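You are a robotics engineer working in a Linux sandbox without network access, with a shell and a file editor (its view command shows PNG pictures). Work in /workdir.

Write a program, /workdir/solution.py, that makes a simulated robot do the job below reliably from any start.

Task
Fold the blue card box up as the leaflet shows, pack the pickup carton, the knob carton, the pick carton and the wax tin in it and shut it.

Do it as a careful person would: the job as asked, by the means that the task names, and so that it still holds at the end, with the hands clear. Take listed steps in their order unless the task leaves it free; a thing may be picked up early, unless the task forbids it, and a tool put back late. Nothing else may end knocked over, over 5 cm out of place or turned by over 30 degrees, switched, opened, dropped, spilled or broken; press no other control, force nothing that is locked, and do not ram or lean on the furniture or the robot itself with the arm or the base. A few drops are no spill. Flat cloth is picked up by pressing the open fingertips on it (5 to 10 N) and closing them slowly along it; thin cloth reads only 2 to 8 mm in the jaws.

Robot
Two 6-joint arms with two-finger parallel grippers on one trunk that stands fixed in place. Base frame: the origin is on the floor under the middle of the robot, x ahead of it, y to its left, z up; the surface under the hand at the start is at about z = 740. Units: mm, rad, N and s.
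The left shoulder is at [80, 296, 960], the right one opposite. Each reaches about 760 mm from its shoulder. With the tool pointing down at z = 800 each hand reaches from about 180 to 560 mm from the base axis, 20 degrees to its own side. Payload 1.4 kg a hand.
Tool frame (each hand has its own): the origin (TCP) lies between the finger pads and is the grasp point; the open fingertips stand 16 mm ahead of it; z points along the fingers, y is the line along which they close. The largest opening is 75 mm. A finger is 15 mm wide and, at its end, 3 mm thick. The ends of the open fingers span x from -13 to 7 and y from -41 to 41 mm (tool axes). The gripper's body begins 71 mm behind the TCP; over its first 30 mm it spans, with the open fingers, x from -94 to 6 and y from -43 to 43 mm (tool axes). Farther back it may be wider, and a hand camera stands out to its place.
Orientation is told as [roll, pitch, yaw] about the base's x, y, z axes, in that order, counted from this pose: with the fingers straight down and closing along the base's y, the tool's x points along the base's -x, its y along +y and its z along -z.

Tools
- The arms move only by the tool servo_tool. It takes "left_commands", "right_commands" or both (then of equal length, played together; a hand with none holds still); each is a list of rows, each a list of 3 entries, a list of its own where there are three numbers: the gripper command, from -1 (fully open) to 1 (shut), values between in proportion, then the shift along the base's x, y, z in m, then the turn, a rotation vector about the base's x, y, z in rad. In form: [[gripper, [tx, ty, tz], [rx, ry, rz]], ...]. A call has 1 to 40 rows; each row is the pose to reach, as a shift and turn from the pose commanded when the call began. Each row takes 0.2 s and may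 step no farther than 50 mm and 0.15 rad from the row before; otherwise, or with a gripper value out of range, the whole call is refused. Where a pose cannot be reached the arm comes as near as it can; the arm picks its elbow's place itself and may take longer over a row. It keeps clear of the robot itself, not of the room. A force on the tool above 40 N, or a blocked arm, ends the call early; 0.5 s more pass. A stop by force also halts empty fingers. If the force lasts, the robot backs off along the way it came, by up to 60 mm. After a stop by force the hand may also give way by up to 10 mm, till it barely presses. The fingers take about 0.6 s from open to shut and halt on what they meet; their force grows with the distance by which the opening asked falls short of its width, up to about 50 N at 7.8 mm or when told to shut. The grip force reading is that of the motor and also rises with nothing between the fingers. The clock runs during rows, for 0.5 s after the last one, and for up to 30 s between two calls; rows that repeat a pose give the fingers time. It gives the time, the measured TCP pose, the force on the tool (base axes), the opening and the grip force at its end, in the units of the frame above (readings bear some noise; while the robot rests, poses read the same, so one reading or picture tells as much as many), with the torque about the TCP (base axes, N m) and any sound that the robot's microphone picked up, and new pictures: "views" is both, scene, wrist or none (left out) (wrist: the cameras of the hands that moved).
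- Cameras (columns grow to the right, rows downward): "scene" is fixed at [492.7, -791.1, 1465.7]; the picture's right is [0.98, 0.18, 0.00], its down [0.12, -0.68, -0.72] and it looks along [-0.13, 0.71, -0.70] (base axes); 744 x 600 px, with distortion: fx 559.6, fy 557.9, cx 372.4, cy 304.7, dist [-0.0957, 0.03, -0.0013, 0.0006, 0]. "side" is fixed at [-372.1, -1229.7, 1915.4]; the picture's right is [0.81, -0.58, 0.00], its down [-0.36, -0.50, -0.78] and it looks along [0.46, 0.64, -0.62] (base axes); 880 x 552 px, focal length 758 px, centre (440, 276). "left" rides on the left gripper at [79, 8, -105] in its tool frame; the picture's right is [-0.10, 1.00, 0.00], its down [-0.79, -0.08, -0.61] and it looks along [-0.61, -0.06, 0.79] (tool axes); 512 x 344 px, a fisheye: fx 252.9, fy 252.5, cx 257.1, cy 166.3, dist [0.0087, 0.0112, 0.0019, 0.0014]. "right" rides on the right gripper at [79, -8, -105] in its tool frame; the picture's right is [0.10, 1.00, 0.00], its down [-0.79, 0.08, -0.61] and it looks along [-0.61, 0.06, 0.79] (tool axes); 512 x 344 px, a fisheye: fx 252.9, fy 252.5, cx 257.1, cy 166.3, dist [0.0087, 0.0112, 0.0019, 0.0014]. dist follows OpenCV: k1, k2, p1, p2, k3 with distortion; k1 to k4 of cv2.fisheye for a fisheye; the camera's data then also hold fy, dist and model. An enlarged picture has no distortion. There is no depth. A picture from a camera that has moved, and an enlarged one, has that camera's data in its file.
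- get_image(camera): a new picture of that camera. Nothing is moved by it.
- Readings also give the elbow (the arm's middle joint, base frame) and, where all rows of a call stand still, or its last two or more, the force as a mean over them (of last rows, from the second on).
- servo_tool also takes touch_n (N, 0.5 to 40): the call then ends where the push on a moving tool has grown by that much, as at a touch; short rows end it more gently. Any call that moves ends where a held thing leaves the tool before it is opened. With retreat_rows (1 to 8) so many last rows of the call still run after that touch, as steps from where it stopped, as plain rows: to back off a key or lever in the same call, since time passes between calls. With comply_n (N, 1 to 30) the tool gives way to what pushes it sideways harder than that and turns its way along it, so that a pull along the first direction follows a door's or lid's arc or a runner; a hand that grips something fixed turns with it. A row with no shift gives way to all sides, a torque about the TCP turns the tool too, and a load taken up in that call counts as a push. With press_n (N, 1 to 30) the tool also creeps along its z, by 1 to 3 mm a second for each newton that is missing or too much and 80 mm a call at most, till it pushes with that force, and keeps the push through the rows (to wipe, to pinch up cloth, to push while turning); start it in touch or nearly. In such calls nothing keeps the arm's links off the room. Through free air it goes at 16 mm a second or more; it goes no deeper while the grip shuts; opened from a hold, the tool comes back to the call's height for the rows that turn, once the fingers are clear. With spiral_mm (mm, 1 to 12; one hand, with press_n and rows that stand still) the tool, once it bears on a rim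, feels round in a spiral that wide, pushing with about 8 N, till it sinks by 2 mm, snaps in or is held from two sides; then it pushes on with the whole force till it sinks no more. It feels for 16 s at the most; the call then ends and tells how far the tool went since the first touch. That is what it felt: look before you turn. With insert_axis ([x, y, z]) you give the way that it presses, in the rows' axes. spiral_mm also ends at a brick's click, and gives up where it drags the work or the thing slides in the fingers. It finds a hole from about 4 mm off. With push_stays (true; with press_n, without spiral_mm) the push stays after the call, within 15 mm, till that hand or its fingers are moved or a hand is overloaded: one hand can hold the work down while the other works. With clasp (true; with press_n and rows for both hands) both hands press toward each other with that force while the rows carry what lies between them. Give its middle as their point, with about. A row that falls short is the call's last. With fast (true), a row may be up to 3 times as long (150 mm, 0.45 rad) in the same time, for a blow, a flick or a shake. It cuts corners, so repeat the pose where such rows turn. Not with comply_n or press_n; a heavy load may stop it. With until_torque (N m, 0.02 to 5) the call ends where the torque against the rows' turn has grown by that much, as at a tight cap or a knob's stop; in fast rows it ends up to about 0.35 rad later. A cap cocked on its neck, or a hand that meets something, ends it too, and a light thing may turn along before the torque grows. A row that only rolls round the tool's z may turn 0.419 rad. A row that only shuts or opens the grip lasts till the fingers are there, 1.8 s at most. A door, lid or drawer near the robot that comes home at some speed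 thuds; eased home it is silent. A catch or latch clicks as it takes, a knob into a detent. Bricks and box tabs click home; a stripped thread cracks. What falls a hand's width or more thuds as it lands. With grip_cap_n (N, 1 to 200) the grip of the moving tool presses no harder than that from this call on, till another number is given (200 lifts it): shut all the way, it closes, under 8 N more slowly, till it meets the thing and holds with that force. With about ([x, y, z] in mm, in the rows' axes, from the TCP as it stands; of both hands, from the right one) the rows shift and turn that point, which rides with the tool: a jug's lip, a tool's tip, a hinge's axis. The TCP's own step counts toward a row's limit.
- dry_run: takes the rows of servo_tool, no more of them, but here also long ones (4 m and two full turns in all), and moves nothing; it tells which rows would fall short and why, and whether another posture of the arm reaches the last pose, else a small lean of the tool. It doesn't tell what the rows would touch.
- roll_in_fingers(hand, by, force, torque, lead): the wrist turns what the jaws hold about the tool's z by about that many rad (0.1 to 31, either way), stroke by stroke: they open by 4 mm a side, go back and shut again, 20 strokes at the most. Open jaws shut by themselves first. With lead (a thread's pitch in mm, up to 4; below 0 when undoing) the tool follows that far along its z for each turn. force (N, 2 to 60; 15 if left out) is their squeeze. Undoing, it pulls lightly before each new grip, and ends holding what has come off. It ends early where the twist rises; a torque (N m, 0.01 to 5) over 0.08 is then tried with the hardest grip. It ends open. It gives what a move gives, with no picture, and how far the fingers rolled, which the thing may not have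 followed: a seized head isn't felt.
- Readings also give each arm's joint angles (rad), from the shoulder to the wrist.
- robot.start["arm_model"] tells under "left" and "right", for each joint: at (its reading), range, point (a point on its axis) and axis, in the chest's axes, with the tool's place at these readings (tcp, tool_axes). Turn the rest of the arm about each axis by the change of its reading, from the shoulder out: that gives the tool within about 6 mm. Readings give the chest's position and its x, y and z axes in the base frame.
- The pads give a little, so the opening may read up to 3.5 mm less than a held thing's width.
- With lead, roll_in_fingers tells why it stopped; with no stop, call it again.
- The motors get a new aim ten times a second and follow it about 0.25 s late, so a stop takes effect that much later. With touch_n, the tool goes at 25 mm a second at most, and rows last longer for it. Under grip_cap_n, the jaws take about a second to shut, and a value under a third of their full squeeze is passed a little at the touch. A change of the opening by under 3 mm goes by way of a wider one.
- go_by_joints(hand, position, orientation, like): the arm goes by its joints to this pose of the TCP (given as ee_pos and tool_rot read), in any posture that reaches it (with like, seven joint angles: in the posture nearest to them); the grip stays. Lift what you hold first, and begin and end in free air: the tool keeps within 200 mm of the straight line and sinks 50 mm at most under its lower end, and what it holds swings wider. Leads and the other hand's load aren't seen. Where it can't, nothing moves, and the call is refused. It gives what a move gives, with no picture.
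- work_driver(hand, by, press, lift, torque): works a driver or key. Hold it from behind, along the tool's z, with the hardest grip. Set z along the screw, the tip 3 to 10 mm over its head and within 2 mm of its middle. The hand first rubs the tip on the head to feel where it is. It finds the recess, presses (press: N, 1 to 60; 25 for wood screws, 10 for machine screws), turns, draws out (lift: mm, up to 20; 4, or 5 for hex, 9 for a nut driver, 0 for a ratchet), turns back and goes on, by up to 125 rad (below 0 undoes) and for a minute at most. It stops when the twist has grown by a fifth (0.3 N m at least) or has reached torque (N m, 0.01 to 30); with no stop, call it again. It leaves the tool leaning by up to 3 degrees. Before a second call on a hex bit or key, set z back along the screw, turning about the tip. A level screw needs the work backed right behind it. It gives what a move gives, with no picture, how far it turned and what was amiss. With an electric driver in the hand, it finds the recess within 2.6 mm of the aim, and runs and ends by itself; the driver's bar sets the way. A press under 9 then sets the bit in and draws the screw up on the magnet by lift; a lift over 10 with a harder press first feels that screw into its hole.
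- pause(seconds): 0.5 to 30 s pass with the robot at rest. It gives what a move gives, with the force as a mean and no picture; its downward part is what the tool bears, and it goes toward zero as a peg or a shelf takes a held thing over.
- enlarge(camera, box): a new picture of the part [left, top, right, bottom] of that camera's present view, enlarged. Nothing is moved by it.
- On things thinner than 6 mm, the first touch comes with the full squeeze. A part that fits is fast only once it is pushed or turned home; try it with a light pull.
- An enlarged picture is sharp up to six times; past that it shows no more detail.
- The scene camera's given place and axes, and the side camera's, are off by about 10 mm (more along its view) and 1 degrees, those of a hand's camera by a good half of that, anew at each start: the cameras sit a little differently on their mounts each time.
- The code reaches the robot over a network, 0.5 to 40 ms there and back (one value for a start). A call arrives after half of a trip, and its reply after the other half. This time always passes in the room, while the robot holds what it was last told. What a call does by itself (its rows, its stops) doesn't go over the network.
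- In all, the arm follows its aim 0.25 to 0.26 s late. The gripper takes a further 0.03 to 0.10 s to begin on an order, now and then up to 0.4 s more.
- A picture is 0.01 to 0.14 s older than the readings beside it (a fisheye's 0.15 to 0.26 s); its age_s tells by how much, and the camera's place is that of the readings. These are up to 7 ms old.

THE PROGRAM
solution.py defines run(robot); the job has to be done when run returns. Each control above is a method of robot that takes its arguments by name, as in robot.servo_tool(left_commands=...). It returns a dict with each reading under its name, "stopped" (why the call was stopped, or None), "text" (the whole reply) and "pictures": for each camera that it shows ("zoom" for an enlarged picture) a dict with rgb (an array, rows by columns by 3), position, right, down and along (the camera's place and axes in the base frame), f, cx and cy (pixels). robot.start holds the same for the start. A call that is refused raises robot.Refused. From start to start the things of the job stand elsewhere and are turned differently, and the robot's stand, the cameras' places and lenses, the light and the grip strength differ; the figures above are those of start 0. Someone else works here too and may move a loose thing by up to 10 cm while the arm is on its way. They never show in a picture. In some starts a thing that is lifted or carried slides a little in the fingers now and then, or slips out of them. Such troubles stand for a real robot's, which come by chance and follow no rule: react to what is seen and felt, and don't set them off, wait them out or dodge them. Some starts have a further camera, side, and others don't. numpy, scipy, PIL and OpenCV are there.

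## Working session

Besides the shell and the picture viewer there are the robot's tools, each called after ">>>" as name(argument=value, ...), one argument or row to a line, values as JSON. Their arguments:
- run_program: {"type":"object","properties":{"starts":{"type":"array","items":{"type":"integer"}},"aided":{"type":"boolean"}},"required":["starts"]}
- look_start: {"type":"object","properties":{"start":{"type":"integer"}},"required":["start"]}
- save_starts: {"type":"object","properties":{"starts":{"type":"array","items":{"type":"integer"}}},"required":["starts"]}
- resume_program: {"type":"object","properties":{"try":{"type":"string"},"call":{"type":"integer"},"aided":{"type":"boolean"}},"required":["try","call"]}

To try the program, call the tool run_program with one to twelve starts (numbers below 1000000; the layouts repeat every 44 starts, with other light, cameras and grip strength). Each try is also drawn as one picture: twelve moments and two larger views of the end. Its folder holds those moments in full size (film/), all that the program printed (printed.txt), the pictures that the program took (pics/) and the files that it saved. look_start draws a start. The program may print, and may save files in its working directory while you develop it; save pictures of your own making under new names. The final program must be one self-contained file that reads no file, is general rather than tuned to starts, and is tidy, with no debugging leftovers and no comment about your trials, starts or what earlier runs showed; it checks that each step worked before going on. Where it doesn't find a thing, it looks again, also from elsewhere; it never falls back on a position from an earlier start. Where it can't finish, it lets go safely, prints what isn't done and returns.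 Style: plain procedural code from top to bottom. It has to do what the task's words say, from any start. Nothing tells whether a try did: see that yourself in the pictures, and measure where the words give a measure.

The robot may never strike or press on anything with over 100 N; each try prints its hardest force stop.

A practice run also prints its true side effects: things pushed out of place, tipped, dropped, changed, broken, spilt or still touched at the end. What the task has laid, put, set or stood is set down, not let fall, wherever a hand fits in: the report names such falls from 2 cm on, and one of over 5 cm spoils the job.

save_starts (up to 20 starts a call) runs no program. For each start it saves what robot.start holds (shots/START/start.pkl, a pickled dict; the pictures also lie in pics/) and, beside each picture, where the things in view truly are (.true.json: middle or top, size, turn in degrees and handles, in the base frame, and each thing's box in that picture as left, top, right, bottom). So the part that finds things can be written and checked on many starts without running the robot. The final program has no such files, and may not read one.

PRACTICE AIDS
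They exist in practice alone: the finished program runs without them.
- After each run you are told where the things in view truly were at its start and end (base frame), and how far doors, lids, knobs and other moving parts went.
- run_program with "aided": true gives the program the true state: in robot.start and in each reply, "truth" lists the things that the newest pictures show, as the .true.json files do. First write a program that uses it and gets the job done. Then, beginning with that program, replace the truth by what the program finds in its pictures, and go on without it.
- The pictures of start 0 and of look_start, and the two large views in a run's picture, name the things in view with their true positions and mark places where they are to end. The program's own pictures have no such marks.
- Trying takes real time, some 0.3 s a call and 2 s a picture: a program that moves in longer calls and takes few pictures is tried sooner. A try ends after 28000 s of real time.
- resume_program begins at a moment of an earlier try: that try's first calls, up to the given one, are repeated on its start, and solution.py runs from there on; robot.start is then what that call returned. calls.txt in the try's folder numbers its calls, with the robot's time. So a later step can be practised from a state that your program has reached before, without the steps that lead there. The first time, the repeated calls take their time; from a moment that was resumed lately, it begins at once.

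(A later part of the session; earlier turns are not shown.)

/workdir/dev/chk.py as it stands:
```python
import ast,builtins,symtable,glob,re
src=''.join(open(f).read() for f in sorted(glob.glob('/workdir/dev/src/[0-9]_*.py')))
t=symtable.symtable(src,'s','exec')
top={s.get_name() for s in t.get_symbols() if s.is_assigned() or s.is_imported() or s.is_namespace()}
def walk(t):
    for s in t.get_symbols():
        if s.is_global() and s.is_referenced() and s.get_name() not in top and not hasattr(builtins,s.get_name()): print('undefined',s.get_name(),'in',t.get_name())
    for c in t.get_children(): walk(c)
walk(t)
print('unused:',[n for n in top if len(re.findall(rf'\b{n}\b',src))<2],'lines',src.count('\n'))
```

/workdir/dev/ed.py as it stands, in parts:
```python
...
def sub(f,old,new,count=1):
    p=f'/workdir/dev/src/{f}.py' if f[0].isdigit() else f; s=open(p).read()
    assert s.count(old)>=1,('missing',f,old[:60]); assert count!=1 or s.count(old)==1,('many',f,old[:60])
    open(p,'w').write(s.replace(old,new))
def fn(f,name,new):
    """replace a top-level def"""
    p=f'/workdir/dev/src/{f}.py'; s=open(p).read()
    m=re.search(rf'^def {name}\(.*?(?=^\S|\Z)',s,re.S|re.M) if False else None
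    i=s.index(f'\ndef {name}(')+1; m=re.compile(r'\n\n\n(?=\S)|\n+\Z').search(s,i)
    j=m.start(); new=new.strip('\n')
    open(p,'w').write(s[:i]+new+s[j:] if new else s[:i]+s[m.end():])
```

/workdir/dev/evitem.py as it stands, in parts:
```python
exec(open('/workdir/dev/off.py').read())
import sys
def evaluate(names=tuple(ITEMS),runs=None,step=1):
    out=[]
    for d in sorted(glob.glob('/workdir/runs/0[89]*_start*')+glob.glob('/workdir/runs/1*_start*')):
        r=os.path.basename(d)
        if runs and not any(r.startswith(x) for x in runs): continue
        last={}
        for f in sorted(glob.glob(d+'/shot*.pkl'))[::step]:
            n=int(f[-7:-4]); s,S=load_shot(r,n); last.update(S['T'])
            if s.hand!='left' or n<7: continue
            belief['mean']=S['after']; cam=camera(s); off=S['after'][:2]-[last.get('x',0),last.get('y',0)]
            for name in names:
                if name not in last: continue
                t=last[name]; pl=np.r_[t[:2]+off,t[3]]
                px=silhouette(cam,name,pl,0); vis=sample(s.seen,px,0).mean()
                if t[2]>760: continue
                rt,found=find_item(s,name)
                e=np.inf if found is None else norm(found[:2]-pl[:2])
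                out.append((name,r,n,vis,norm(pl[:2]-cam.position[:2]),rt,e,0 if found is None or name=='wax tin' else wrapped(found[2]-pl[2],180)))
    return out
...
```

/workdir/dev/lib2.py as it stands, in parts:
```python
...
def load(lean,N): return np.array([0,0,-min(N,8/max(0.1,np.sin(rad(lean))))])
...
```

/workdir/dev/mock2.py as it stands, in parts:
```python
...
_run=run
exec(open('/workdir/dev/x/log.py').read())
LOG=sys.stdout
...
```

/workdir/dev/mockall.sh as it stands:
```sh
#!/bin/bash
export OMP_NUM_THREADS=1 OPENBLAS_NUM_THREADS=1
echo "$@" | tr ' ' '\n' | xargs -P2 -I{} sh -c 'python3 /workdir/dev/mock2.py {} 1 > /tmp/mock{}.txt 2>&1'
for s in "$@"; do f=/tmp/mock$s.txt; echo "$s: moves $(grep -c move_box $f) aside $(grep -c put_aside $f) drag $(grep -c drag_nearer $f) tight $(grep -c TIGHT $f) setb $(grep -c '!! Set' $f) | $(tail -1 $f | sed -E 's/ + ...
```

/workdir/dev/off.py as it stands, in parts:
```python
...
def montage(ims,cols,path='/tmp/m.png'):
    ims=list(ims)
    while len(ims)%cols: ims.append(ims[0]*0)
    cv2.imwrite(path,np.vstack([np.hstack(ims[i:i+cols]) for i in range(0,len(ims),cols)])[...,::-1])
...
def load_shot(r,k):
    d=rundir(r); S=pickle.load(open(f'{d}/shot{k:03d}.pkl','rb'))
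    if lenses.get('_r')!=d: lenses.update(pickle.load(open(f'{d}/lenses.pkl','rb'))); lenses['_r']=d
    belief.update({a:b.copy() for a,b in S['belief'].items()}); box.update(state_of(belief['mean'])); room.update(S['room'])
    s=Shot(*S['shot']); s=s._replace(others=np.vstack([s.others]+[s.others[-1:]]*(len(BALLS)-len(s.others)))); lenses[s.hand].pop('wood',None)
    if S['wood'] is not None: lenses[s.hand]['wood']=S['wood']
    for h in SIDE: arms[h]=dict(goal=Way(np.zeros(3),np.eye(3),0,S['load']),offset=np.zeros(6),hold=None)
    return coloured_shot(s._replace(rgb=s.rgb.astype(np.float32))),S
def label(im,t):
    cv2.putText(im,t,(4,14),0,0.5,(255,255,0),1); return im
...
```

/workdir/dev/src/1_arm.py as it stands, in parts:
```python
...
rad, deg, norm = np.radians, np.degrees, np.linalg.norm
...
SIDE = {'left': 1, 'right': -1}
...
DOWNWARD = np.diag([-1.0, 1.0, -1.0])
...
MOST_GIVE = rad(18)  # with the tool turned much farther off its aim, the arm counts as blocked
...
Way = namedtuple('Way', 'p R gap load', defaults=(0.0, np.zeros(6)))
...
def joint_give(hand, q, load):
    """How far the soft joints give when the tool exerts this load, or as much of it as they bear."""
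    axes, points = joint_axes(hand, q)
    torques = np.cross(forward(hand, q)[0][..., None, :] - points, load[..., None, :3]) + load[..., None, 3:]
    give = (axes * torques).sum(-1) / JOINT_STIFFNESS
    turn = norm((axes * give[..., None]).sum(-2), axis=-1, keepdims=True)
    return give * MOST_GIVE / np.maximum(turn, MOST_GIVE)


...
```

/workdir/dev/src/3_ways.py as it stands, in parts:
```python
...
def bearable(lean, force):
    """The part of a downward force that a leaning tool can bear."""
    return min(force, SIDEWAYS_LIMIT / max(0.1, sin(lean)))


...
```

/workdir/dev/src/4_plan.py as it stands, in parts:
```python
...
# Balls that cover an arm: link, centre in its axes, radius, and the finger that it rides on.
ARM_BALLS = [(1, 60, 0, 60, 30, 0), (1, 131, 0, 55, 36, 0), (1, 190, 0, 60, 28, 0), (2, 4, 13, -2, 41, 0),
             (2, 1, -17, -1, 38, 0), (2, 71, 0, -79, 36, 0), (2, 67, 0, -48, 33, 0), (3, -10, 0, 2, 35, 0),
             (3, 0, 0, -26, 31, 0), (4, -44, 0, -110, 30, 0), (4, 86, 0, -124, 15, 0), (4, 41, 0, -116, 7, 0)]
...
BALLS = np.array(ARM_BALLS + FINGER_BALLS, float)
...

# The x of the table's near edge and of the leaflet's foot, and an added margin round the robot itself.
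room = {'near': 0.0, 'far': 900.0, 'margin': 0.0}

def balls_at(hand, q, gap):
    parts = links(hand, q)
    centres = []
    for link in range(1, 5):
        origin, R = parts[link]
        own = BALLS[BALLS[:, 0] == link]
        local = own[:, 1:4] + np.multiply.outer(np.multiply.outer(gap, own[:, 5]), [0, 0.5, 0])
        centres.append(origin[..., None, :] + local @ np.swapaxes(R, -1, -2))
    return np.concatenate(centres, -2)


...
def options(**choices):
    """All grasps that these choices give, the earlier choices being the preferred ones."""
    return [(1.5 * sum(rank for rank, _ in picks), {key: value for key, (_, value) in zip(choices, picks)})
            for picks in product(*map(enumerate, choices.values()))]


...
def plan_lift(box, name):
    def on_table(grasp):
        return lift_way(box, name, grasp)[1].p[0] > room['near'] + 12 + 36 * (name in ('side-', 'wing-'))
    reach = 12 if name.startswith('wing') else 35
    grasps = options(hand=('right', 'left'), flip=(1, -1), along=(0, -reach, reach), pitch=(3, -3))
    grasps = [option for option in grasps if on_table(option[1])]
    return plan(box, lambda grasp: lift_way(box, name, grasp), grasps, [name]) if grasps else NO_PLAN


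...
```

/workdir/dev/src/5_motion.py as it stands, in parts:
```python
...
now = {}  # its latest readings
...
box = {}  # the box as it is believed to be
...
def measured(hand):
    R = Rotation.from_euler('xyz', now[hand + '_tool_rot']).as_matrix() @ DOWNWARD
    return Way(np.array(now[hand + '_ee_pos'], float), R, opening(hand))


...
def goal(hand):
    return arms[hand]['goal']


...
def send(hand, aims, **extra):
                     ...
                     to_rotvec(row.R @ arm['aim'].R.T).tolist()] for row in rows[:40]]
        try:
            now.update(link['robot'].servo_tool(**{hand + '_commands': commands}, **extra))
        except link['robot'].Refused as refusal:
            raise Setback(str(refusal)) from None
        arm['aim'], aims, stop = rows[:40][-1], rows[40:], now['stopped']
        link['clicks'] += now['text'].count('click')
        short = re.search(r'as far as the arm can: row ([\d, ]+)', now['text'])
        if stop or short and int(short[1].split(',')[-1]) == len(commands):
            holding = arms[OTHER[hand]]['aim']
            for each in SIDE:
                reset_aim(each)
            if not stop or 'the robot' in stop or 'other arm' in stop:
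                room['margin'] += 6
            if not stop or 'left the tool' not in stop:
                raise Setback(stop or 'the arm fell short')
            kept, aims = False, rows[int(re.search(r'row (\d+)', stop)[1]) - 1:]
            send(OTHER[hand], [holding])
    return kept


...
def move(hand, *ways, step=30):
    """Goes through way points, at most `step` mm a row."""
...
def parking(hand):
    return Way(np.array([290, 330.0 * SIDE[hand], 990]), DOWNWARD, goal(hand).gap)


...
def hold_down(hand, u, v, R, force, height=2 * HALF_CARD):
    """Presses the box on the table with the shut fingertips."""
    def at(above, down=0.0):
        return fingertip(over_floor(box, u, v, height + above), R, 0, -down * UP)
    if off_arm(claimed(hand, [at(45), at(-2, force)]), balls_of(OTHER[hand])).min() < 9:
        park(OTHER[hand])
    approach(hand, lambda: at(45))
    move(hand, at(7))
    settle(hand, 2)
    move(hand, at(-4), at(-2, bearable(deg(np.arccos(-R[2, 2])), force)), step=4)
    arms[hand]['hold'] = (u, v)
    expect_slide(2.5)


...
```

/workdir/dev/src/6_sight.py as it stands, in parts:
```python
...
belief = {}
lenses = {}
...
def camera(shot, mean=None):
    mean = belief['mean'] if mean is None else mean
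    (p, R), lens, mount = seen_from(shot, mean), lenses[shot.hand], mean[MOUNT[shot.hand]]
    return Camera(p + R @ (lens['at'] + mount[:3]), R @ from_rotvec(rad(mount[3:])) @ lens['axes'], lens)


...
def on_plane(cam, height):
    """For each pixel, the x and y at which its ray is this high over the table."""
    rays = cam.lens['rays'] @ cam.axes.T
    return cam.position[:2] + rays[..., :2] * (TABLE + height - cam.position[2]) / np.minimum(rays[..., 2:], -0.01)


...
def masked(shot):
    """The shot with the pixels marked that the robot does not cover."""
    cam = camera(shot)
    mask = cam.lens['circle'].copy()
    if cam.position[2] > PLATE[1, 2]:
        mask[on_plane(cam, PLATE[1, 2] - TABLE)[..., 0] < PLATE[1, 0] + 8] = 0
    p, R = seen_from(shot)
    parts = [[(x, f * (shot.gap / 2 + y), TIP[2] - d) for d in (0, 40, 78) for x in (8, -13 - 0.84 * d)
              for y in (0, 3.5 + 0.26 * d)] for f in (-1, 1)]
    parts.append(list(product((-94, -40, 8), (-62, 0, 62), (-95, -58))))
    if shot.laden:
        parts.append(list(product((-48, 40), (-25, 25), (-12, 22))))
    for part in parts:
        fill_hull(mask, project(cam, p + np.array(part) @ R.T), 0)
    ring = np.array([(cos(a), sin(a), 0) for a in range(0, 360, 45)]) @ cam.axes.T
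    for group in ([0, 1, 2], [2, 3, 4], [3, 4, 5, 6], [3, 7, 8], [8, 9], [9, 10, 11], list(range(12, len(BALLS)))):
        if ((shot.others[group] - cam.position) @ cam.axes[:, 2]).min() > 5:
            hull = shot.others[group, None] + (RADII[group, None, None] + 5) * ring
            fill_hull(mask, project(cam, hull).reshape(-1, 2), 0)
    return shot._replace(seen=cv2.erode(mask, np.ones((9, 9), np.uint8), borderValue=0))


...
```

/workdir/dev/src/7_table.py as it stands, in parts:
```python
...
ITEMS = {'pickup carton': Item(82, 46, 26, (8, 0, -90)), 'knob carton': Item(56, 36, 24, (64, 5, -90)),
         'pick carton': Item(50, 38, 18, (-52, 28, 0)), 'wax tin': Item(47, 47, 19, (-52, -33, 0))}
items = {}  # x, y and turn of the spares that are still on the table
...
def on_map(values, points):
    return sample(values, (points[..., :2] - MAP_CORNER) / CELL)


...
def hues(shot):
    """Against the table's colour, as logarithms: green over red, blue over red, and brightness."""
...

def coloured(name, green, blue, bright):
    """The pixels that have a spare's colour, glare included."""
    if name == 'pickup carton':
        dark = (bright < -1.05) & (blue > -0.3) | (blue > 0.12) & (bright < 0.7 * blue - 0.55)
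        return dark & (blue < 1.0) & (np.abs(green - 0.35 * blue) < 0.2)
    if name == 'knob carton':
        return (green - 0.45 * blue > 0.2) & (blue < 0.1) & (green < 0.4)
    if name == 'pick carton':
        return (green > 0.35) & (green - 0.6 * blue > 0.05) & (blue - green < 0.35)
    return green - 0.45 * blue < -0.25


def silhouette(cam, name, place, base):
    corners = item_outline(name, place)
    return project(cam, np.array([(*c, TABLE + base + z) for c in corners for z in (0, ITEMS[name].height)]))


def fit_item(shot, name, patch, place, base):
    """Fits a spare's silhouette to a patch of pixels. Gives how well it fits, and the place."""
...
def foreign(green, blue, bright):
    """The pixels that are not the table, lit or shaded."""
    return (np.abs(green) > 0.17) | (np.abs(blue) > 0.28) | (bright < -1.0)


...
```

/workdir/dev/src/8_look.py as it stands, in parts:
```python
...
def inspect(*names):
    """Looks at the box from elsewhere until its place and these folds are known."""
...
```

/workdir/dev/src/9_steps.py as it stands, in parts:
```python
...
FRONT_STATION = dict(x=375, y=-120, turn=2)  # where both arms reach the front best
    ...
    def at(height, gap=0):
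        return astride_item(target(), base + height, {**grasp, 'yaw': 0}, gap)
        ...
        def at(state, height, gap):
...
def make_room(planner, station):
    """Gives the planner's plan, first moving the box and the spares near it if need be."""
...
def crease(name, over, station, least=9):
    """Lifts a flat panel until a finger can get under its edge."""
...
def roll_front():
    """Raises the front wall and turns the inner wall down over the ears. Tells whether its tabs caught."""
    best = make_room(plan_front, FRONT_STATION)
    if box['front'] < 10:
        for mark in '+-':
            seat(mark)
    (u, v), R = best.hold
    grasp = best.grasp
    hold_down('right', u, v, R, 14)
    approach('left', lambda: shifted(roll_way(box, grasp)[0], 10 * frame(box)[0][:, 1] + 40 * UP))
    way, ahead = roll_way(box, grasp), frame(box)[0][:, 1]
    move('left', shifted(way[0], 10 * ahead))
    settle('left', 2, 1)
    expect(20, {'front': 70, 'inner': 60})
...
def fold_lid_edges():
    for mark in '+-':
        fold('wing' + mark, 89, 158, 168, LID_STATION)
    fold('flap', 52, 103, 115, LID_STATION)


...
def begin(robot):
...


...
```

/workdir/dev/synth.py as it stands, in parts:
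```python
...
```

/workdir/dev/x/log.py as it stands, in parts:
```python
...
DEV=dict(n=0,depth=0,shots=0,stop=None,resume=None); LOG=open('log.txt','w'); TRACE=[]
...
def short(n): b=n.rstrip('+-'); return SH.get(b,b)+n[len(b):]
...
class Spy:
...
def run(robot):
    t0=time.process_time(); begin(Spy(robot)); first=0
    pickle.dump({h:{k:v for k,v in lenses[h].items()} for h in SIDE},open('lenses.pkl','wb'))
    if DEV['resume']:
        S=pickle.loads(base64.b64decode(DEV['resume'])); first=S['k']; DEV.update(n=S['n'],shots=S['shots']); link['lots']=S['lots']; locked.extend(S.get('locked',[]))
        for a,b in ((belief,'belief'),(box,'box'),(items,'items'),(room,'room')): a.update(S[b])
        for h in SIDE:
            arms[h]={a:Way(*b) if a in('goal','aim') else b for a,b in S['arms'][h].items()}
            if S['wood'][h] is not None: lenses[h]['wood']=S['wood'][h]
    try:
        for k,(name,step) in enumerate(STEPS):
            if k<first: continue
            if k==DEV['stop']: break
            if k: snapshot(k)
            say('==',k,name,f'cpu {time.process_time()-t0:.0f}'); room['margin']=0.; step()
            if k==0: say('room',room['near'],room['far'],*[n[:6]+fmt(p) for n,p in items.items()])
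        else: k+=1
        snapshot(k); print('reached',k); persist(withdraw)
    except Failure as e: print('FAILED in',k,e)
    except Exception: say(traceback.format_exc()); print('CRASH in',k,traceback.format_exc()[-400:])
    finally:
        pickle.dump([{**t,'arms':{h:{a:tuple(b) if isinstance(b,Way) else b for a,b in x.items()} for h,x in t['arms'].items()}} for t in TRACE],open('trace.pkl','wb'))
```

View /tmp/m.png

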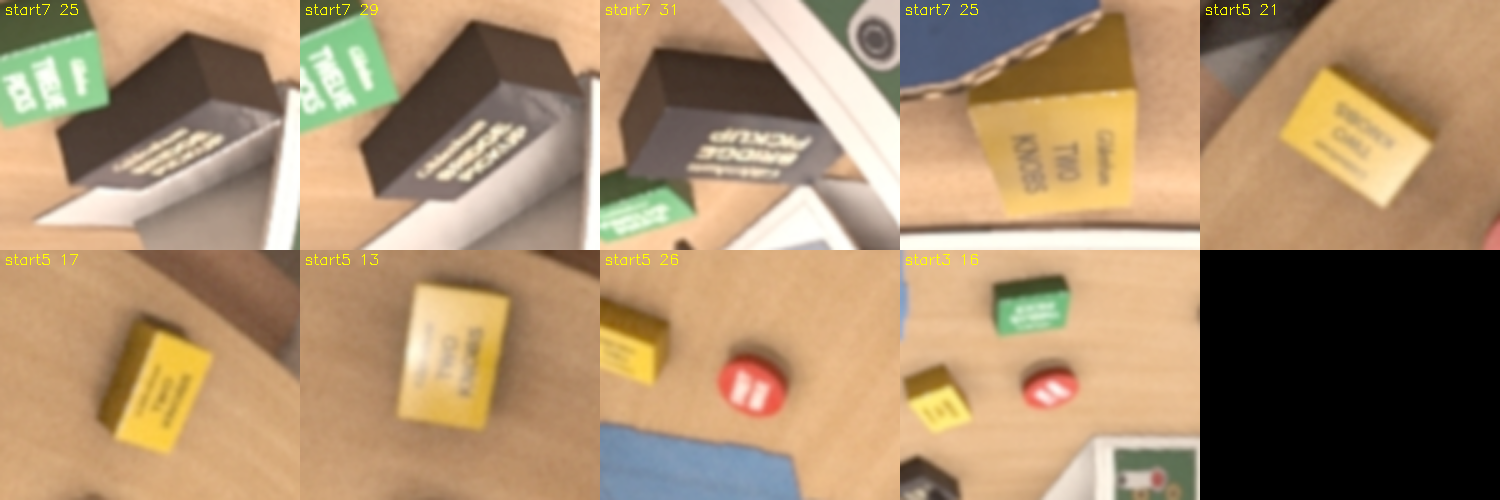

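```bash
cd /workdir/dev; cat > /tmp/e.py <<'E'
exec(open('/workdir/dev/ed.py').read())
fn('7_table','coloured','''def coloured(name, green, blue, bright):
    """The pixels that have a spare's colour: surely so, and allowing for glare."""
    tint = green - 0.45 * blue
    if name == 'pickup carton':
        grey = (blue < 1.0) & (np.abs(green - 0.35 * blue) < 0.2)
        black = grey & (blue > -0.3) & (bright < np.where(blue > 0.12, -0.6, -1.05))
        return black, black | grey & (blue > 0.12) & (bright < 0.7 * blue - 0.55)
    if name == 'knob carton':
        return [(tint > least) & (blue < 0.4) & (green < 0.4) for least in (0.2, np.where(bright > 0.17, 0.03, 0.09))]
    if name == 'pick carton':
        return [(green > least) & (green - 0.6 * blue > 0.05) & (blue - green < 0.35) for least in (0.35, 0.2)]
    return tint < -0.25, tint < -0.13
''')
fn('7_table','find_item','''def patches(mask):
    """The connected parts of a mask, their holes filled."""
    mask = cv2.morphologyEx(mask.astype(np.uint8), cv2.MORPH_CLOSE, np.ones((3, 3)))
    mask = cv2.morphologyEx(ndimage.binary_fill_holes(mask).astype(np.uint8), cv2.MORPH_OPEN, np.ones((4, 4)))
    _, labels, stats, _ = cv2.connectedComponentsWithStats(mask)
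    return [labels == label for label in np.flatnonzero(stats[1:, cv2.CC_STAT_AREA] > 80) + 1]


def find_item(shot, name, base=0.0):
    """How well the picture shows this spare, from 0 to 1, and where."""
    cam, hue = camera(shot), hues(shot)
    ground = on_plane(cam, base + 0.7 * ITEMS[name].height)
    table = (shot.seen > 0) & (ground[..., 0] > room['near'] - 10) & (norm(ground - cam.position[:2], axis=-1) < 560)
    bare = ~foreign(*hue) | (shot.blue > 0.4)
    best = (0.0, None)
    for patch in (patch & table for mask in coloured(name, *hue) for patch in patches(mask & table)):
        place = ground[patch].mean(0)
        area = cv2.contourArea(cv2.convexHull(silhouette(cam, name, np.r_[place, 0], base).astype(np.float32)))
        if 0.4 < patch.sum() / area < 1.5 and place[0] > room['near'] + 10:
            rating, place = fit_item(shot, name, patch, place, base)
            away = cv2.distanceTransform((~patch).astype(np.uint8), cv2.DIST_L2, 3) / np.sqrt(area)
            around = bare[(away > 0.15) & (away < 0.35) & (shot.seen > 0)]
            rating *= min(1, around.sum() / (0.65 * around.size + 1))
            best = max(best, (rating, place), key=lambda found: found[0])
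    return best
''')
E
python3 /tmp/e.py; time python3 evitem.py; cat ed.py; cat build.py
```

```text
pickup carton in view 38 rating pct5/25/50 [0.59, 0.87, 0.9] >.7: 0.89 err50/90/max [ 7.9 14.2 58.8] turn [ 2.5  6.6 11.2]
   low [('0927', 25, np.float64(0.48)), ('0927', 27, np.float64(0.61)), ('0927', 29, np.float64(0.65)), ('0927', 31, np.float64(0.41))]
   false [('0910', 95, 0.76, 91), ('0910', 96, 0.93, 43), ('0910', 100, 0.91, 40), ('09110', 9, 0.78, 480), ('0915', 99, 0.85, 59), ('09210', 9, 0.79, 479), ('09210', 71, 0.73, 695), ('0923', 8, 0.73, 457)]
knob carton in view 54 rating pct5/25/50 [0.85, 0.95, 0.96] >.7: 0.98 err50/90/max [  8.4  80.4 246.1] turn [ 1.   3.2 54.5]
   low [('0875', 17, 0.0)]
   false [('0875', 7, 0.62, 705), ('0875', 13, 0.85, 245), ('0875', 14, 0.79, 246), ('0875', 16, 0.8, 248), ('0875', 18, 0.81, 247), ('0875', 21, 0.84, 246), ('0875', 25, 0.85, 244), ('0875', 26, 0.82, 240), ('0910', 95, 0.97, 88), ('0910', 96, 0.97, 43), ('0910', 97, 0.97, 59), ('0910', 98, 0.97, 77)]
pick carton in view 43 rating pct5/25/50 [0.84, 0.9, 0.92] >.7: 0.98 err50/90/max [ 9.7 16.5 91.4] turn [1.5 3.7 8. ]
   low [('0910', 99, 0.0)]
   false [('0910', 95, 0.94, 91), ('0910', 96, 0.93, 46), ('0910', 97, 0.94, 61), ('0910', 100, 0.93, 43), ('0915', 97, 0.85, 66), ('0915', 99, 0.89, 66), ('0927', 36, 0.81, 97), ('0927', 37, 0.82, 97)]
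wax tin in view 28 rating pct5/25/50 [0.83, 0.87, 0.89] >.7: 1.00 err50/90/max [ 10.6  37.1 104.1] turn [0. 0. 0.]
   low []
   false [('0870', 15, 0.75, 25), ('0915', 96, 0.87, 83), ('0915', 97, 0.85, 62), ('0915', 98, 0.87, 83), ('0915', 99, 0.86, 61), ('0915', 101, 0.88, 104), ('09210', 29, 0.83, 23), ('0923', 23, np.float64(0.63), 309)]
import re
def sub(f,old,new,count=1):
    p=f'/workdir/dev/src/{f}.py' if f[0].isdigit() else f; s=open(p).read()
    assert s.count(old)>=1,('missing',f,old[:60]); assert count!=1 or s.count(old)==1,('many',f,old[:60])
    open(p,'w').write(s.replace(old,new))
def fn(f,name,new):
    """replace a top-level def"""
    p=f'/workdir/dev/src/{f}.py'; s=open(p).read()
    m=re.search(rf'^def {name}\(.*?(?=^\S|\Z)',s,re.S|re.M) if False else None
    i=s.index(f'\ndef {name}(')+1; m=re.compile(r'\n\n\n(?=\S)|\n+\Z').search(s,i)
    j=m.start(); new=new.strip('\n')
    open(p,'w').write(s[:i]+new+s[j:] if new else s[:i]+s[m.end():])
"""build.py [dev suffix | stop=K | from=RUN:K ...]: concatenates the sources (and dev suffixes) into solution.py"""
import sys,glob,base64,pickle
src=''.join(open(f).read() for f in sorted(glob.glob('/workdir/dev/src/[0-9]_*.py'))).rstrip()+'\n'
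for a in sys.argv[1:]:
    if a.startswith('stop='): src+=f"DEV['stop']={a[5:]}\n"
    elif a.startswith('from='):
        run,k=a[5:].split(':'); raw=open(f'/workdir/runs/{run}/state{k}.pkl','rb').read(); print('resume at call',pickle.loads(raw)['n'])
        src+=f"DEV['resume']={base64.b64encode(raw)!r}\n"
    else: src+='\n'+open(f'/workdir/dev/x/{a}.py').read()
open('/workdir/solution.py','w').write(src)
real	0m37.215s
user	0m36.211s
sys	0m1.765s
```

```bash
cd /workdir/dev; cat > showitem.py <<'E'
exec(open('/workdir/dev/evitem.py').read().split("if __name__")[0])
def showitems(cases,cols=3):
    ims=[]
    for r,n,name,*base in cases:
        s,S=load_shot(r,n); belief['mean']=S['after']; base=base[0] if base else 0
        rt,pl=find_item(s,name,base)
        b=(255*(np.clip(s.rgb,0,255)/255)**.7).astype(np.uint8); b[s.seen==0]//=2
        for m,c in zip(coloured(name,*hues(s)),((255,0,255),(0,255,255))):
            cs,_=cv2.findContours((m&(s.seen>0)).astype(np.uint8),cv2.RETR_LIST,cv2.CHAIN_APPROX_NONE); cv2.drawContours(b,[x for x in cs if len(x)>25],-1,c,1)
        if pl is not None: cv2.polylines(b,[cv2.convexHull(silhouette(camera(s),name,pl,base).astype(np.int32))],True,(0,255,0),1)
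        ims.append(label(b,f'{r} {n} {name} {rt:.2f}')); print(r,n,pl,S['T'].get(name),room['near'])
    montage(ims,cols)
E
cat > /tmp/a.py <<'E'
exec(open('/workdir/dev/showitem.py').read())
showitems([('087_start5',13,'knob carton'),('087_start5',21,'knob carton'),('092_start7',36,'pick carton'),('092_start3',23,'wax tin'),('092_start3',8,'pickup carton'),('087_start5',7,'knob carton')])
E
python3 /tmp/a.py
```

```text
087_start5 13 [451.1 263.1  63.5] [ 239.  124.  752. -170.] 272.0
087_start5 21 [452.5 261.4  62.2] [ 239.  124.  752. -170.] 272.0
092_start7 36 [421.4 175.3 106. ] [421. 264. 749. 103.] 156.0
092_start3 23 [538.3 494.1   1. ] [535. 191. 749.  53.] 280.0
092_start3 8 [250.5  15.4  94.5] [705. 116. 753.  42.] 0.0
087_start5 7 [ 530.7 -528.6   69.5] [ 239.  124.  752. -170.] 0.0
```

View /tmp/m.png

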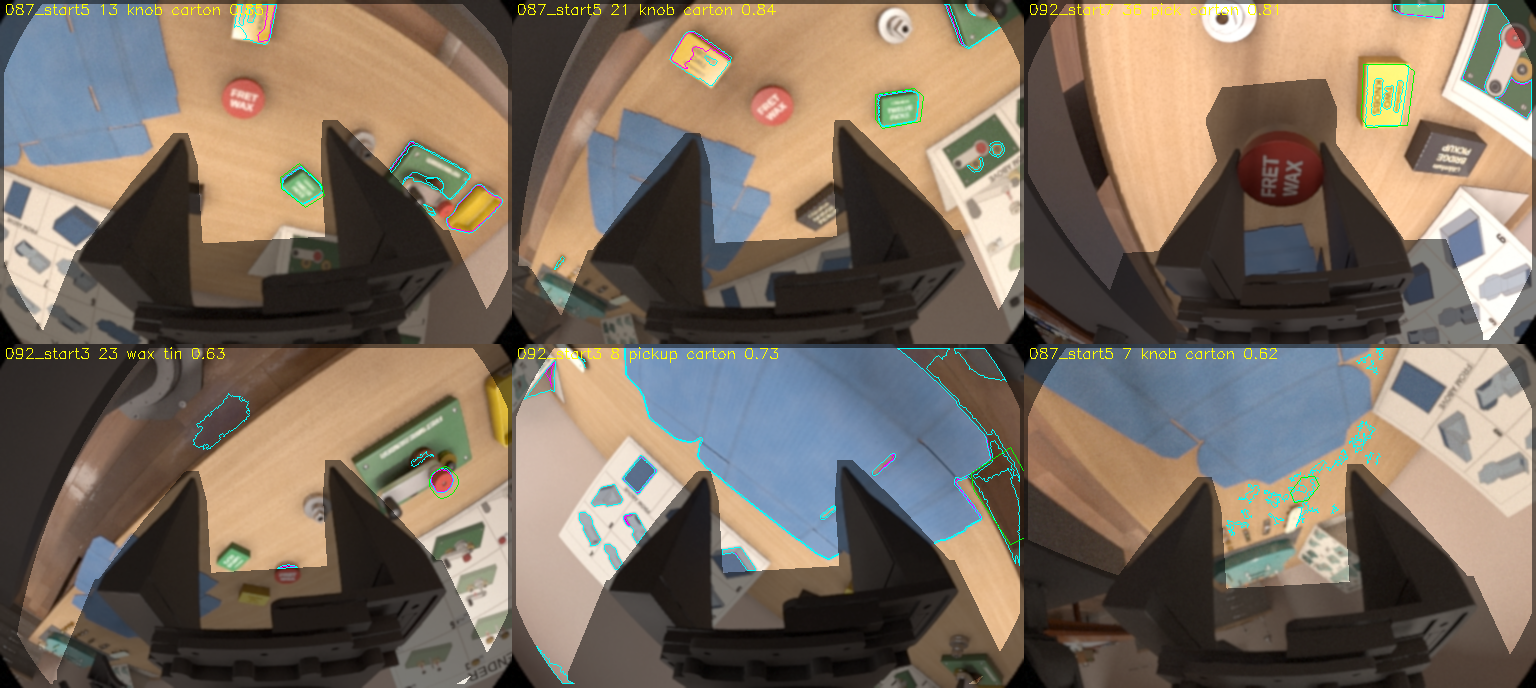

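```bash
cd /workdir/dev; cat > /tmp/e.py <<'E'
exec(open('/workdir/dev/ed.py').read())
sub('7_table',"""        return [(tint > least) & (blue < 0.4) & (green < 0.4) for least in (0.2, np.where(bright > 0.17, 0.03, 0.09))]
""","""        return (tint > 0.2) & (blue < -0.1) & (green < 0.25), (tint > np.where(bright > 0.17, 0.03, 0.09)) & (blue < 0.4) & (green < 0.3)
""")
sub('7_table',"""    best = (0.0, None)
    for patch in (patch & table for mask in coloured(name, *hue) for patch in patches(mask & table)):
""","""    masks, best = coloured(name, *hue), (0.0, None)
    for patch in (patch & table for mask in masks for patch in patches(mask & table)):
""")
sub('7_table',"""        if 0.4 < patch.sum() / area < 1.5 and place[0] > room['near'] + 10:
""","""        if 0.4 < patch.sum() / area < 1.5 and masks[0][patch].mean() > 0.08 and place[0] > room['near'] + 10:
""")
sub('7_table',"""            rating *= min(1, around.sum() / (0.65 * around.size + 1))
""","""            rating *= min(1, around.sum() / (0.65 * around.size + 1))
            if name in items and norm(place[:2] - items[name][:2]) > 40:
                rating -= 0.3 * on_map(room['clutter'].astype(float), place[None])[0]
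""")
# arms: upper arm and elbow
sub('4_plan',"""ARM_BALLS = [(1, 60, 0, 60, 30, 0),""","""ARM_BALLS = [(0, 0, 0, z, 42, 0) for z in (160, 212, 264)]
ARM_BALLS += [(1, 60, 0, 60, 34, 0),""")
sub('4_plan',"for link in range(1, 5):","for link in range(5):")
sub('6_sight',"for group in ([0, 1, 2], [2, 3, 4], [3, 4, 5, 6], [3, 7, 8], [8, 9], [9, 10, 11], list(range(12, len(BALLS)))):",
 "for group in ([3, 4, 5], [5, 6, 7], [6, 7, 8, 9], [6, 10, 11], [11, 12], [12, 13, 14], list(range(15, len(BALLS)))):")
sub('5_motion',"return Way(np.array([290, 330.0 * SIDE[hand], 990]), DOWNWARD, goal(hand).gap)","return Way(np.array([270, 410.0 * SIDE[hand], 990]), DOWNWARD, goal(hand).gap)")
sub('5_motion',"""        if stop or short and int(short[1].split(',')[-1]) == len(commands):
""","""        if stop or short and ('would meet' in now['text'] or int(short[1].split(',')[-1]) == len(commands)):
""")
sub('5_motion',"""                room['margin'] += 6
""","""                room['margin'] += 6
            elif 'blocked' in stop:
                room['give'] = max(13, room['give'] - 1.5)
""")
sub('4_plan',"""    reach = 12 if name.startswith('wing') else 35
    grasps = options(hand=('right', 'left'), flip=(1, -1), along=(0, -reach, reach), pitch=(3, -3))""","""    reach = {'wing': 12, 'inner': 18}.get(name.rstrip('+-'), 35)  # the inner wall has tabs farther out
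    grasps = options(hand=('right', 'left'), flip=(1, -1), along=(0, -reach, reach), pitch=(3, -3))""")
s=open('/workdir/dev/off.py').read()
s=s.replace("s=s._replace(others=np.vstack([s.others]+[s.others[-1:]]*(len(BALLS)-len(s.others))))","s=s._replace(others=np.vstack([s.others[:1]]*3+[s.others]+[s.others[-1:]]*(len(BALLS)-3-len(s.others))) if len(s.others)<len(BALLS) else s.others)")
open('/workdir/dev/off.py','w').write(s)
E
python3 /tmp/e.py; grep -n "MOST_GIVE\|room = \|'margin'" src/*.py x/log.py mock2.py; time python3 evitem.py
```

```text
src/1_arm.py:41:MOST_GIVE = rad(18)  # with the tool turned much farther off its aim, the arm counts as blocked
src/1_arm.py:138:    return give * MOST_GIVE / np.maximum(turn, MOST_GIVE)
src/4_plan.py:19:room = {'near': 0.0, 'far': 900.0, 'margin': 0.0}
src/4_plan.py:45:    return (np.minimum(plate, foot) - RADII).min(-1) - room['margin']
src/4_plan.py:65:    return ((np.sqrt(np.maximum(squares, 0)) - np.tile(RADII, len(others))).min(-1) - RADII).min(-1) - 4 - room['margin']
src/5_motion.py:81:                room['margin'] += 6
src/9_steps.py:697:            room['margin'] = 0.0
x/log.py:82:            say('==',k,name,f'cpu {time.process_time()-t0:.0f}'); room['margin']=0.; step()
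mock2.py:29:                m=room['margin']; room['margin']=0
mock2.py:31:                room['margin']=m
mock2.py:70:        say('==',k,name,f'cpu {time.process_time():.0f}'); room['margin']=0.; step()
pickup carton in view 38 rating pct5/25/50 [0.59, 0.87, 0.9] >.7: 0.89 err50/90/max [ 7.9 14.2 58.8] turn [ 2.5  6.6 11.2]
   low [('0927', 25, np.float64(0.48)), ('0927', 27, np.float64(0.61)), ('0927', 29, np.float64(0.65)), ('0927', 31, np.float64(0.41))]
   false [('0910', 95, 0.76, 91), ('0910', 96, 0.93, 43), ('0910', 100, 0.91, 40), ('09110', 9, 0.78, 480), ('0915', 99, 0.85, 59), ('09210', 9, 0.79, 479), ('09210', 71, 0.73, 695), ('0923', 8, 0.73, 457)]
knob carton in view 54 rating pct5/25/50 [0.53, 0.95, 0.96] >.7: 0.94 err50/90/max [  8.4  76.7 100.3] turn [1.  3.  4.1]
   low [('0875', 17, 0.0), ('0875', 21, 0.0), ('0875', 25, 0.0)]
   false [('0910', 95, 0.97, 88), ('0910', 96, 0.97, 43), ('0910', 97, 0.97, 59), ('0910', 98, 0.97, 77), ('0910', 99, 0.96, 86), ('0910', 100, 0.97, 42), ('0915', 96, 0.96, 81), ('0915', 98, 0.96, 80), ('0915', 101, 0.96, 100), ('0923', 23, 0.63, 544)]
pick carton in view 43 rating pct5/25/50 [0.84, 0.9, 0.92] >.7: 0.98 err50/90/max [ 9.7 16.5 91.4] turn [1.5 3.7 8. ]
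   low [('0910', 99, 0.0)]
   false [('0910', 95, 0.94, 91), ('0910', 96, 0.93, 46), ('0910', 97, 0.94, 61), ('0910', 100, 0.93, 43), ('0915', 97, 0.85, 66), ('0915', 99, 0.89, 66)]
wax tin in view 28 rating pct5/25/50 [0.83, 0.87, 0.89] >.7: 1.00 err50/90/max [ 10.6  37.1 104.1] turn [0. 0. 0.]
   low []
   false [('0870', 15, 0.75, 25), ('0915', 96, 0.87, 83), ('0915', 97, 0.85, 62), ('0915', 98, 0.87, 83), ('0915', 99, 0.86, 61), ('0915', 101, 0.88, 104), ('09210', 29, 0.83, 23), ('0923', 23, np.float64(0.63), 309)]
real	0m32.816s
user	0m31.827s
sys	0m1.649s
```

```bash
cd /workdir/dev; cat > /tmp/e.py <<'E'
exec(open('/workdir/dev/ed.py').read())
sub('1_arm',"""MOST_GIVE = rad(18)  # with the tool turned much farther off its aim, the arm counts as blocked
""","""# An added margin round the robot itself, and how far the tool may turn off its aim before the arm
# counts as blocked. Stops make both stricter until the next step.
DARING = dict(margin=0.0, give=18.0)
caution = dict(DARING)
""")
sub('1_arm',"""    turn = norm((axes * give[..., None]).sum(-2), axis=-1, keepdims=True)
    return give * MOST_GIVE / np.maximum(turn, MOST_GIVE)""","""    turn = deg(norm((axes * give[..., None]).sum(-2), axis=-1, keepdims=True))
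    return give * caution['give'] / np.maximum(turn, caution['give'])""")
sub('4_plan',"""# The x of the table's near edge and of the leaflet's foot, and an added margin round the robot itself.
room = {'near': 0.0, 'far': 900.0, 'margin': 0.0}""","""room = {'near': 0.0, 'far': 900.0}  # the x of the table's near edge and of the leaflet's foot""")
sub('4_plan',"room['margin']","caution['margin']",2)
sub('5_motion',"room['margin'] += 6","caution['margin'] += 6")
sub('5_motion',"room['give'] = max(13, room['give'] - 1.5)","caution['give'] = max(13, caution['give'] - 1.5)")
sub('9_steps',"room['margin'] = 0.0","caution.update(DARING)")
sub('/workdir/dev/x/log.py',"room['margin']=0.","caution.update(DARING)")
sub('/workdir/dev/x/log.py',"if DEV['resume']:","if DEV['resume'] and robot.start['time']>1:")
sub('/workdir/dev/mock2.py',"room['margin']","caution['margin']",2)
sub('5_motion',"""    move(hand, at(-4), at(-2, bearable(deg(np.arccos(-R[2, 2])), force)), step=4)
""","""    lean = deg(np.arccos(-R[2, 2]))
    move(hand, at(-4), at(-2, bearable(max(lean, 2 * lean - 30), force)), step=4)
""")
sub('9_steps',"""    best = make_room(plan_front, FRONT_STATION)
    if box['front'] < 10:
        for mark in '+-':
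""","""    inspect('front', 'inner')
    if box['front'] < 10:
        crease('inner', None, FRONT_STATION, 7)
    best = make_room(plan_front, FRONT_STATION)
    if box['front'] < 10:
        for mark in '+-':
""")
E
python3 /tmp/e.py; python3 build.py; python3 chk.py; time ./mockall.sh 0 3 7 10
```

```text
unused: ['run'] lines 2390
0: moves 2 aside 1 drag 0 tight 1 setb 0 |  450 837 DONE cpu 19
3: moves 5 aside 3 drag 1 tight 2 setb 0 |  501 955 DONE cpu 30
7: moves 3 aside 3 drag 0 tight 1 setb 0 |  487 925 DONE cpu 44
10: moves 2 aside 3 drag 0 tight 1 setb 0 |  481 938 DONE cpu 44
real	1m15.306s
user	2m7.876s
sys	0m9.586s
```

```bash
cd /workdir/dev; sed -i "s/fold('wing' + mark, 89, 158, 168, LID_STATION)/fold('wing' + mark, 89, 164, 170, LID_STATION)/" src/9_steps.py; python3 build.py log from=092_start10:5
```

```text
resume at call 373
```

>>> resume_program(
  try="092_start10",
  call=373,
  aided=true,
)

```text
start 10: the program crashed; ended at 718 s after 0 calls; force stops 0; side effects: none; picture: runs/093_start10/film.png
truly, at the start (base frame, mm): blue card box middle [370.0, -212.0, 741.0], turned -151.0 degrees; pickup carton middle [521.0, 118.0, 753.0], turned 2.0 degrees; blue card box inside top [371.0, -214.0, 743.0], turned -151.0 degrees; knob carton middle [480.0, 55.0, 752.0], turned -174.0 degrees; pick carton middle [267.0, 52.0, 749.0], turned -149.0 degrees; wax tin middle [196.0, 181.0, 749.0], turned 152.0 degrees; red thumb nut middle [303.0, 420.0, 813.0], turned -90.0 degrees; small black nut middle [326.0, 453.0, 779.0], turned -90.0 degrees; brass guide roller middle [326.0, 453.0, 767.0], turned -90.0 degrees; rusty roller middle [303.0, 420.0, 778.0], turned -90.0 degrees; crank middle [303.0, 385.0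, 805.0], turned -90.0 degrees; small black nut middle [326.0, 387.0, 779.0], turned -90.0 degrees; brass guide roller middle [326.0, 387.0, 767.0], turned -90.0 degrees; blue card box front wall middle [318.0, -117.0, 741.0], turned to -0.0 degrees (shut 90.0, open 0.0); blue card box wall top middle [304.0, -91.0, 741.0], turned to 0.0 degrees (shut 90.0, open 0.0); blue card box inner wall middle [290.0, -65.0, 741.0], turned to 0.0 degrees (shut 90.0, open 0.0)
truly, at the end (base frame, mm): blue card box middle [378.0, -70.0, 741.0], turned -174.0 degrees; pickup carton middle [522.0, 118.0, 753.0], turned 1.0 degrees; blue card box inside top [378.0, -72.0, 743.0], turned -174.0 degrees; knob carton middle [425.0, 165.0, 752.0], turned 104.0 degrees; pick carton middle [286.0, 168.0, 749.0], turned 104.0 degrees; wax tin middle [196.0, 181.0, 749.0], turned 152.0 degrees; blue card box inner wall middle [370.0, 4.0, 768.0], turned to 85.7 degrees (shut 90.0, open 0.0); blue card box front wall middle [369.0, 11.0, 768.0], turned to 89.5 degrees (shut 90.0, open 0.0); blue card box wall top middle [369.0, 8.0, 794.0], turned to 93.5 degrees (shut 90.0, open 0.0); blue card box right back ear middle [315.0, -152.0, 768.0], turned to 98.3 degrees (shut 90.0, open 0.0); blue card box left front ear middle [441.0, 16.0, 768.0], turned to 89.6 degrees (shut 90.0, open 0.0); blue card box left side middle [479.0, -59.0, 768.0], turned to 90.0 degrees (shut 90.0, open 0.0); blue card box right front ear middle [298.0, 0.0, 768.0], turned to 89.6 degrees (shut 90.0, open 0.0); blue card box left back ear middle [459.0, -141.0, 768.0], turned to 87.0 degrees (shut 90.0, open 0.0); blue card box back wall middle [390.0, -178.0, 742.0], turned to 0.0 degrees (shut 90.0, open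 0.0); blue card box right side middle [278.0, -82.0, 768.0], turned to 90.9 degrees (shut 90.0, open 0.0)
truly, parts that move: blue card box front wall turns from 90 (shut) to 0 (open) degrees: -0 at the start, -0.3 to 90.5 on the way, 89.5 at the end; blue card box wall top turns from 90 (shut) to 0 (open) degrees: 0 at the start, -0.8 to 97.2 on the way, 93.5 at the end; blue card box inner wall turns from 90 (shut) to 0 (open) degrees: 0 at the start, 0 to 109.9 on the way, 85.7 at the end; blue card box left front ear turns from 90 (shut) to 0 (open) degrees: -0 at the start, -70.4 to 155.2 on the way, 89.6 at the end; blue card box left side turns from 90 (shut) to 0 (open) degrees: -0 at the start, -0 to 158.5 on the way, 90 at the end; blue card box right lid wing turns from 90 (shut) to 0 (open) degrees: 0 at the start, 0 to 0 on the way, 0 at the end; blue card box back wall turns from 90 (shut) to 0 (open) degrees: -0 at the start, -0.6 to 0.3 on the way, 0 at the end; blue card box lid turns from 90 (shut) to 0 (open) degrees: -0 at the start, -0.3 to 0.2 on the way, -0 at the end
Traceback (most recent call last):
  File "solution.py", line 2460, in run
    t0=time.process_time(); begin(Spy(robot)); first=0
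                            ~~~~~^^^^^^^^^^^^
  File "solution.py", line 2375, in begin
    start_belief(robot.start)
    ~~~~~~~~~~~~^^^^^^^^^^^^^
  File "solution.py", line 1000, in start_belief
    picture, tool = start['pictures'][hand], measured(hand)
                    ~~~~~~~~~~~~~~~~~^^^^^^
KeyError: 'left'
```

```bash
cd /workdir/dev; cat > /tmp/e.py <<'E'
exec(open('/workdir/dev/ed.py').read())
sub('/workdir/dev/build.py',"""        src+=f"DEV['resume']={base64.b64encode(raw)!r}\\n"
""","""        src+=f"DEV['resume']={base64.b64encode(raw)!r}\\n"
        L=pickle.load(open(f'/workdir/runs/{run}/lenses.pkl','rb')); L={h:{k:v for k,v in L[h].items() if k not in ('rays','circle')} for h in L}
        src+=f"DEV['lenses']={base64.b64encode(pickle.dumps(L))!r}\\n"
""")
sub('/workdir/dev/x/log.py',"""    t0=time.process_time(); begin(Spy(robot)); first=0
""","""    t0=time.process_time(); spy=Spy(robot); first=0
    if DEV['resume'] and robot.start['time']>1:
        now.update(robot.start); P={}
        for h,l in pickle.loads(base64.b64decode(DEV['lenses'])).items():
            m=measured(h); A=m.R@l['axes']
            P[h]=dict(position=m.p+m.R@l['at'],right=A[:,0],down=A[:,1],along=A[:,2],f=l['focal'][0],fy=l['focal'][1],cx=l['centre'][0],cy=l['centre'][1],dist=l['dist'],rgb=np.zeros((344,512,3)))
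        spy.start={**robot.start,'pictures':P}
    begin(spy)
""")
E
python3 /tmp/e.py; python3 build.py log from=092_start10:5
```

```text
resume at call 373
```

>>> resume_program(
  try="092_start10",
  call=373,
  aided=true,
)

```text
start 10: the program ran to its end; ended at 1614 s after 478 calls; force stops 0; side effects: none; picture: runs/094_start10/film.png
truly, at the start (base frame, mm): blue card box middle [370.0, -212.0, 741.0], turned -151.0 degrees; pickup carton middle [521.0, 118.0, 753.0], turned 2.0 degrees; blue card box inside top [371.0, -214.0, 743.0], turned -151.0 degrees; knob carton middle [480.0, 55.0, 752.0], turned -174.0 degrees; pick carton middle [267.0, 52.0, 749.0], turned -149.0 degrees; wax tin middle [196.0, 181.0, 749.0], turned 152.0 degrees; red thumb nut middle [303.0, 420.0, 813.0], turned -90.0 degrees; small black nut middle [326.0, 453.0, 779.0], turned -90.0 degrees; brass guide roller middle [326.0, 453.0, 767.0], turned -90.0 degrees; rusty roller middle [303.0, 420.0, 778.0], turned -90.0 degrees; crank middle [303.0, 385.0, 805.0], turned -90.0 degrees; small black nut middle [326.0, 387.0, 779.0], turned -90.0 degrees; brass guide roller middle [326.0, 387.0, 767.0], turned -90.0 degrees; blue card box front wall middle [318.0, -117.0, 741.0], turned to -0.0 degrees (shut 90.0, open 0.0); blue card box wall top middle [304.0, -91.0, 741.0], turned to 0.0 degrees (shut 90.0, open 0.0); blue card box inner wall middle [290.0, -65.0, 741.0], turned to 0.0 degrees (shut 90.0, open 0.0)
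truly, at the end (base frame, mm): blue card box middle [358.0, 22.0, 741.0], turned -180.0 degrees; pickup carton middle [364.0, 11.0, 756.0], turned -85.0 degrees; blue card box inside top [358.0, 20.0, 743.0], turned -180.0 degrees; knob carton middle [419.0, 32.0, 755.0], turned 91.0 degrees; pick carton middle [306.0, 53.0, 752.0], turned -180.0 degrees; wax tin middle [295.0, 2.0, 752.0], turned -90.0 degrees; red thumb nut middle [303.0, 420.0, 813.0], turned -90.0 degrees; white spacer middle [303.0, 420.0, 802.0], turned -93.0 degrees; crank middle [303.0, 385.0, 805.0], turned -90.0 degrees; small black nut middle [326.0, 387.0, 779.0], turned -90.0 degrees; rusty roller middle [303.0, 420.0, 778.0], turned -90.0 degrees; small black nut middle [326.0, 453.0, 779.0], turned -90.0 degrees; brass guide roller middle [326.0, 387.0, 767.0], turned -90.0 degrees; brass guide roller middle [326.0, 453.0, 767.0], turned -90.0 degrees; new roller middle [288.0, 260.0, 758.0], turned -70.0 degrees; scrap tray middle [318.0, 620.0, 754.0], turned -90.0 degrees
truly, parts that move: blue card box front wall turns from 90 (shut) to 0 (open) degrees: -0 at the start, -0 to 90.5 on the way, 89.5 at the end; blue card box wall top turns from 90 (shut) to 0 (open) degrees: 0 at the start, 0 to 93.5 on the way, 91.3 at the end; blue card box inner wall turns from 90 (shut) to 0 (open) degrees: 0 at the start, 0 to 87.9 on the way, 87.9 at the end; blue card box right back ear turns from 90 (shut) to 0 (open) degrees: 98.3 at the start, 83.5 to 126.5 on the way, 98.2 at the end; blue card box left side turns from 90 (shut) to 0 (open) degrees: 90 at the start, 89.3 to 91.5 on the way, 91.4 at the end; blue card box left back ear turns from 90 (shut) to 0 (open) degrees: 87 at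 the start, 86.3 to 119 on the way, 88.3 at the end; blue card box back wall turns from 90 (shut) to 0 (open) degrees: 0 at the start, -0.1 to 90.5 on the way, 48.1 at the end; blue card box right side turns from 90 (shut) to 0 (open) degrees: 90.9 at the start, 89.3 to 91.4 on the way, 91.4 at the end
reached 9
```

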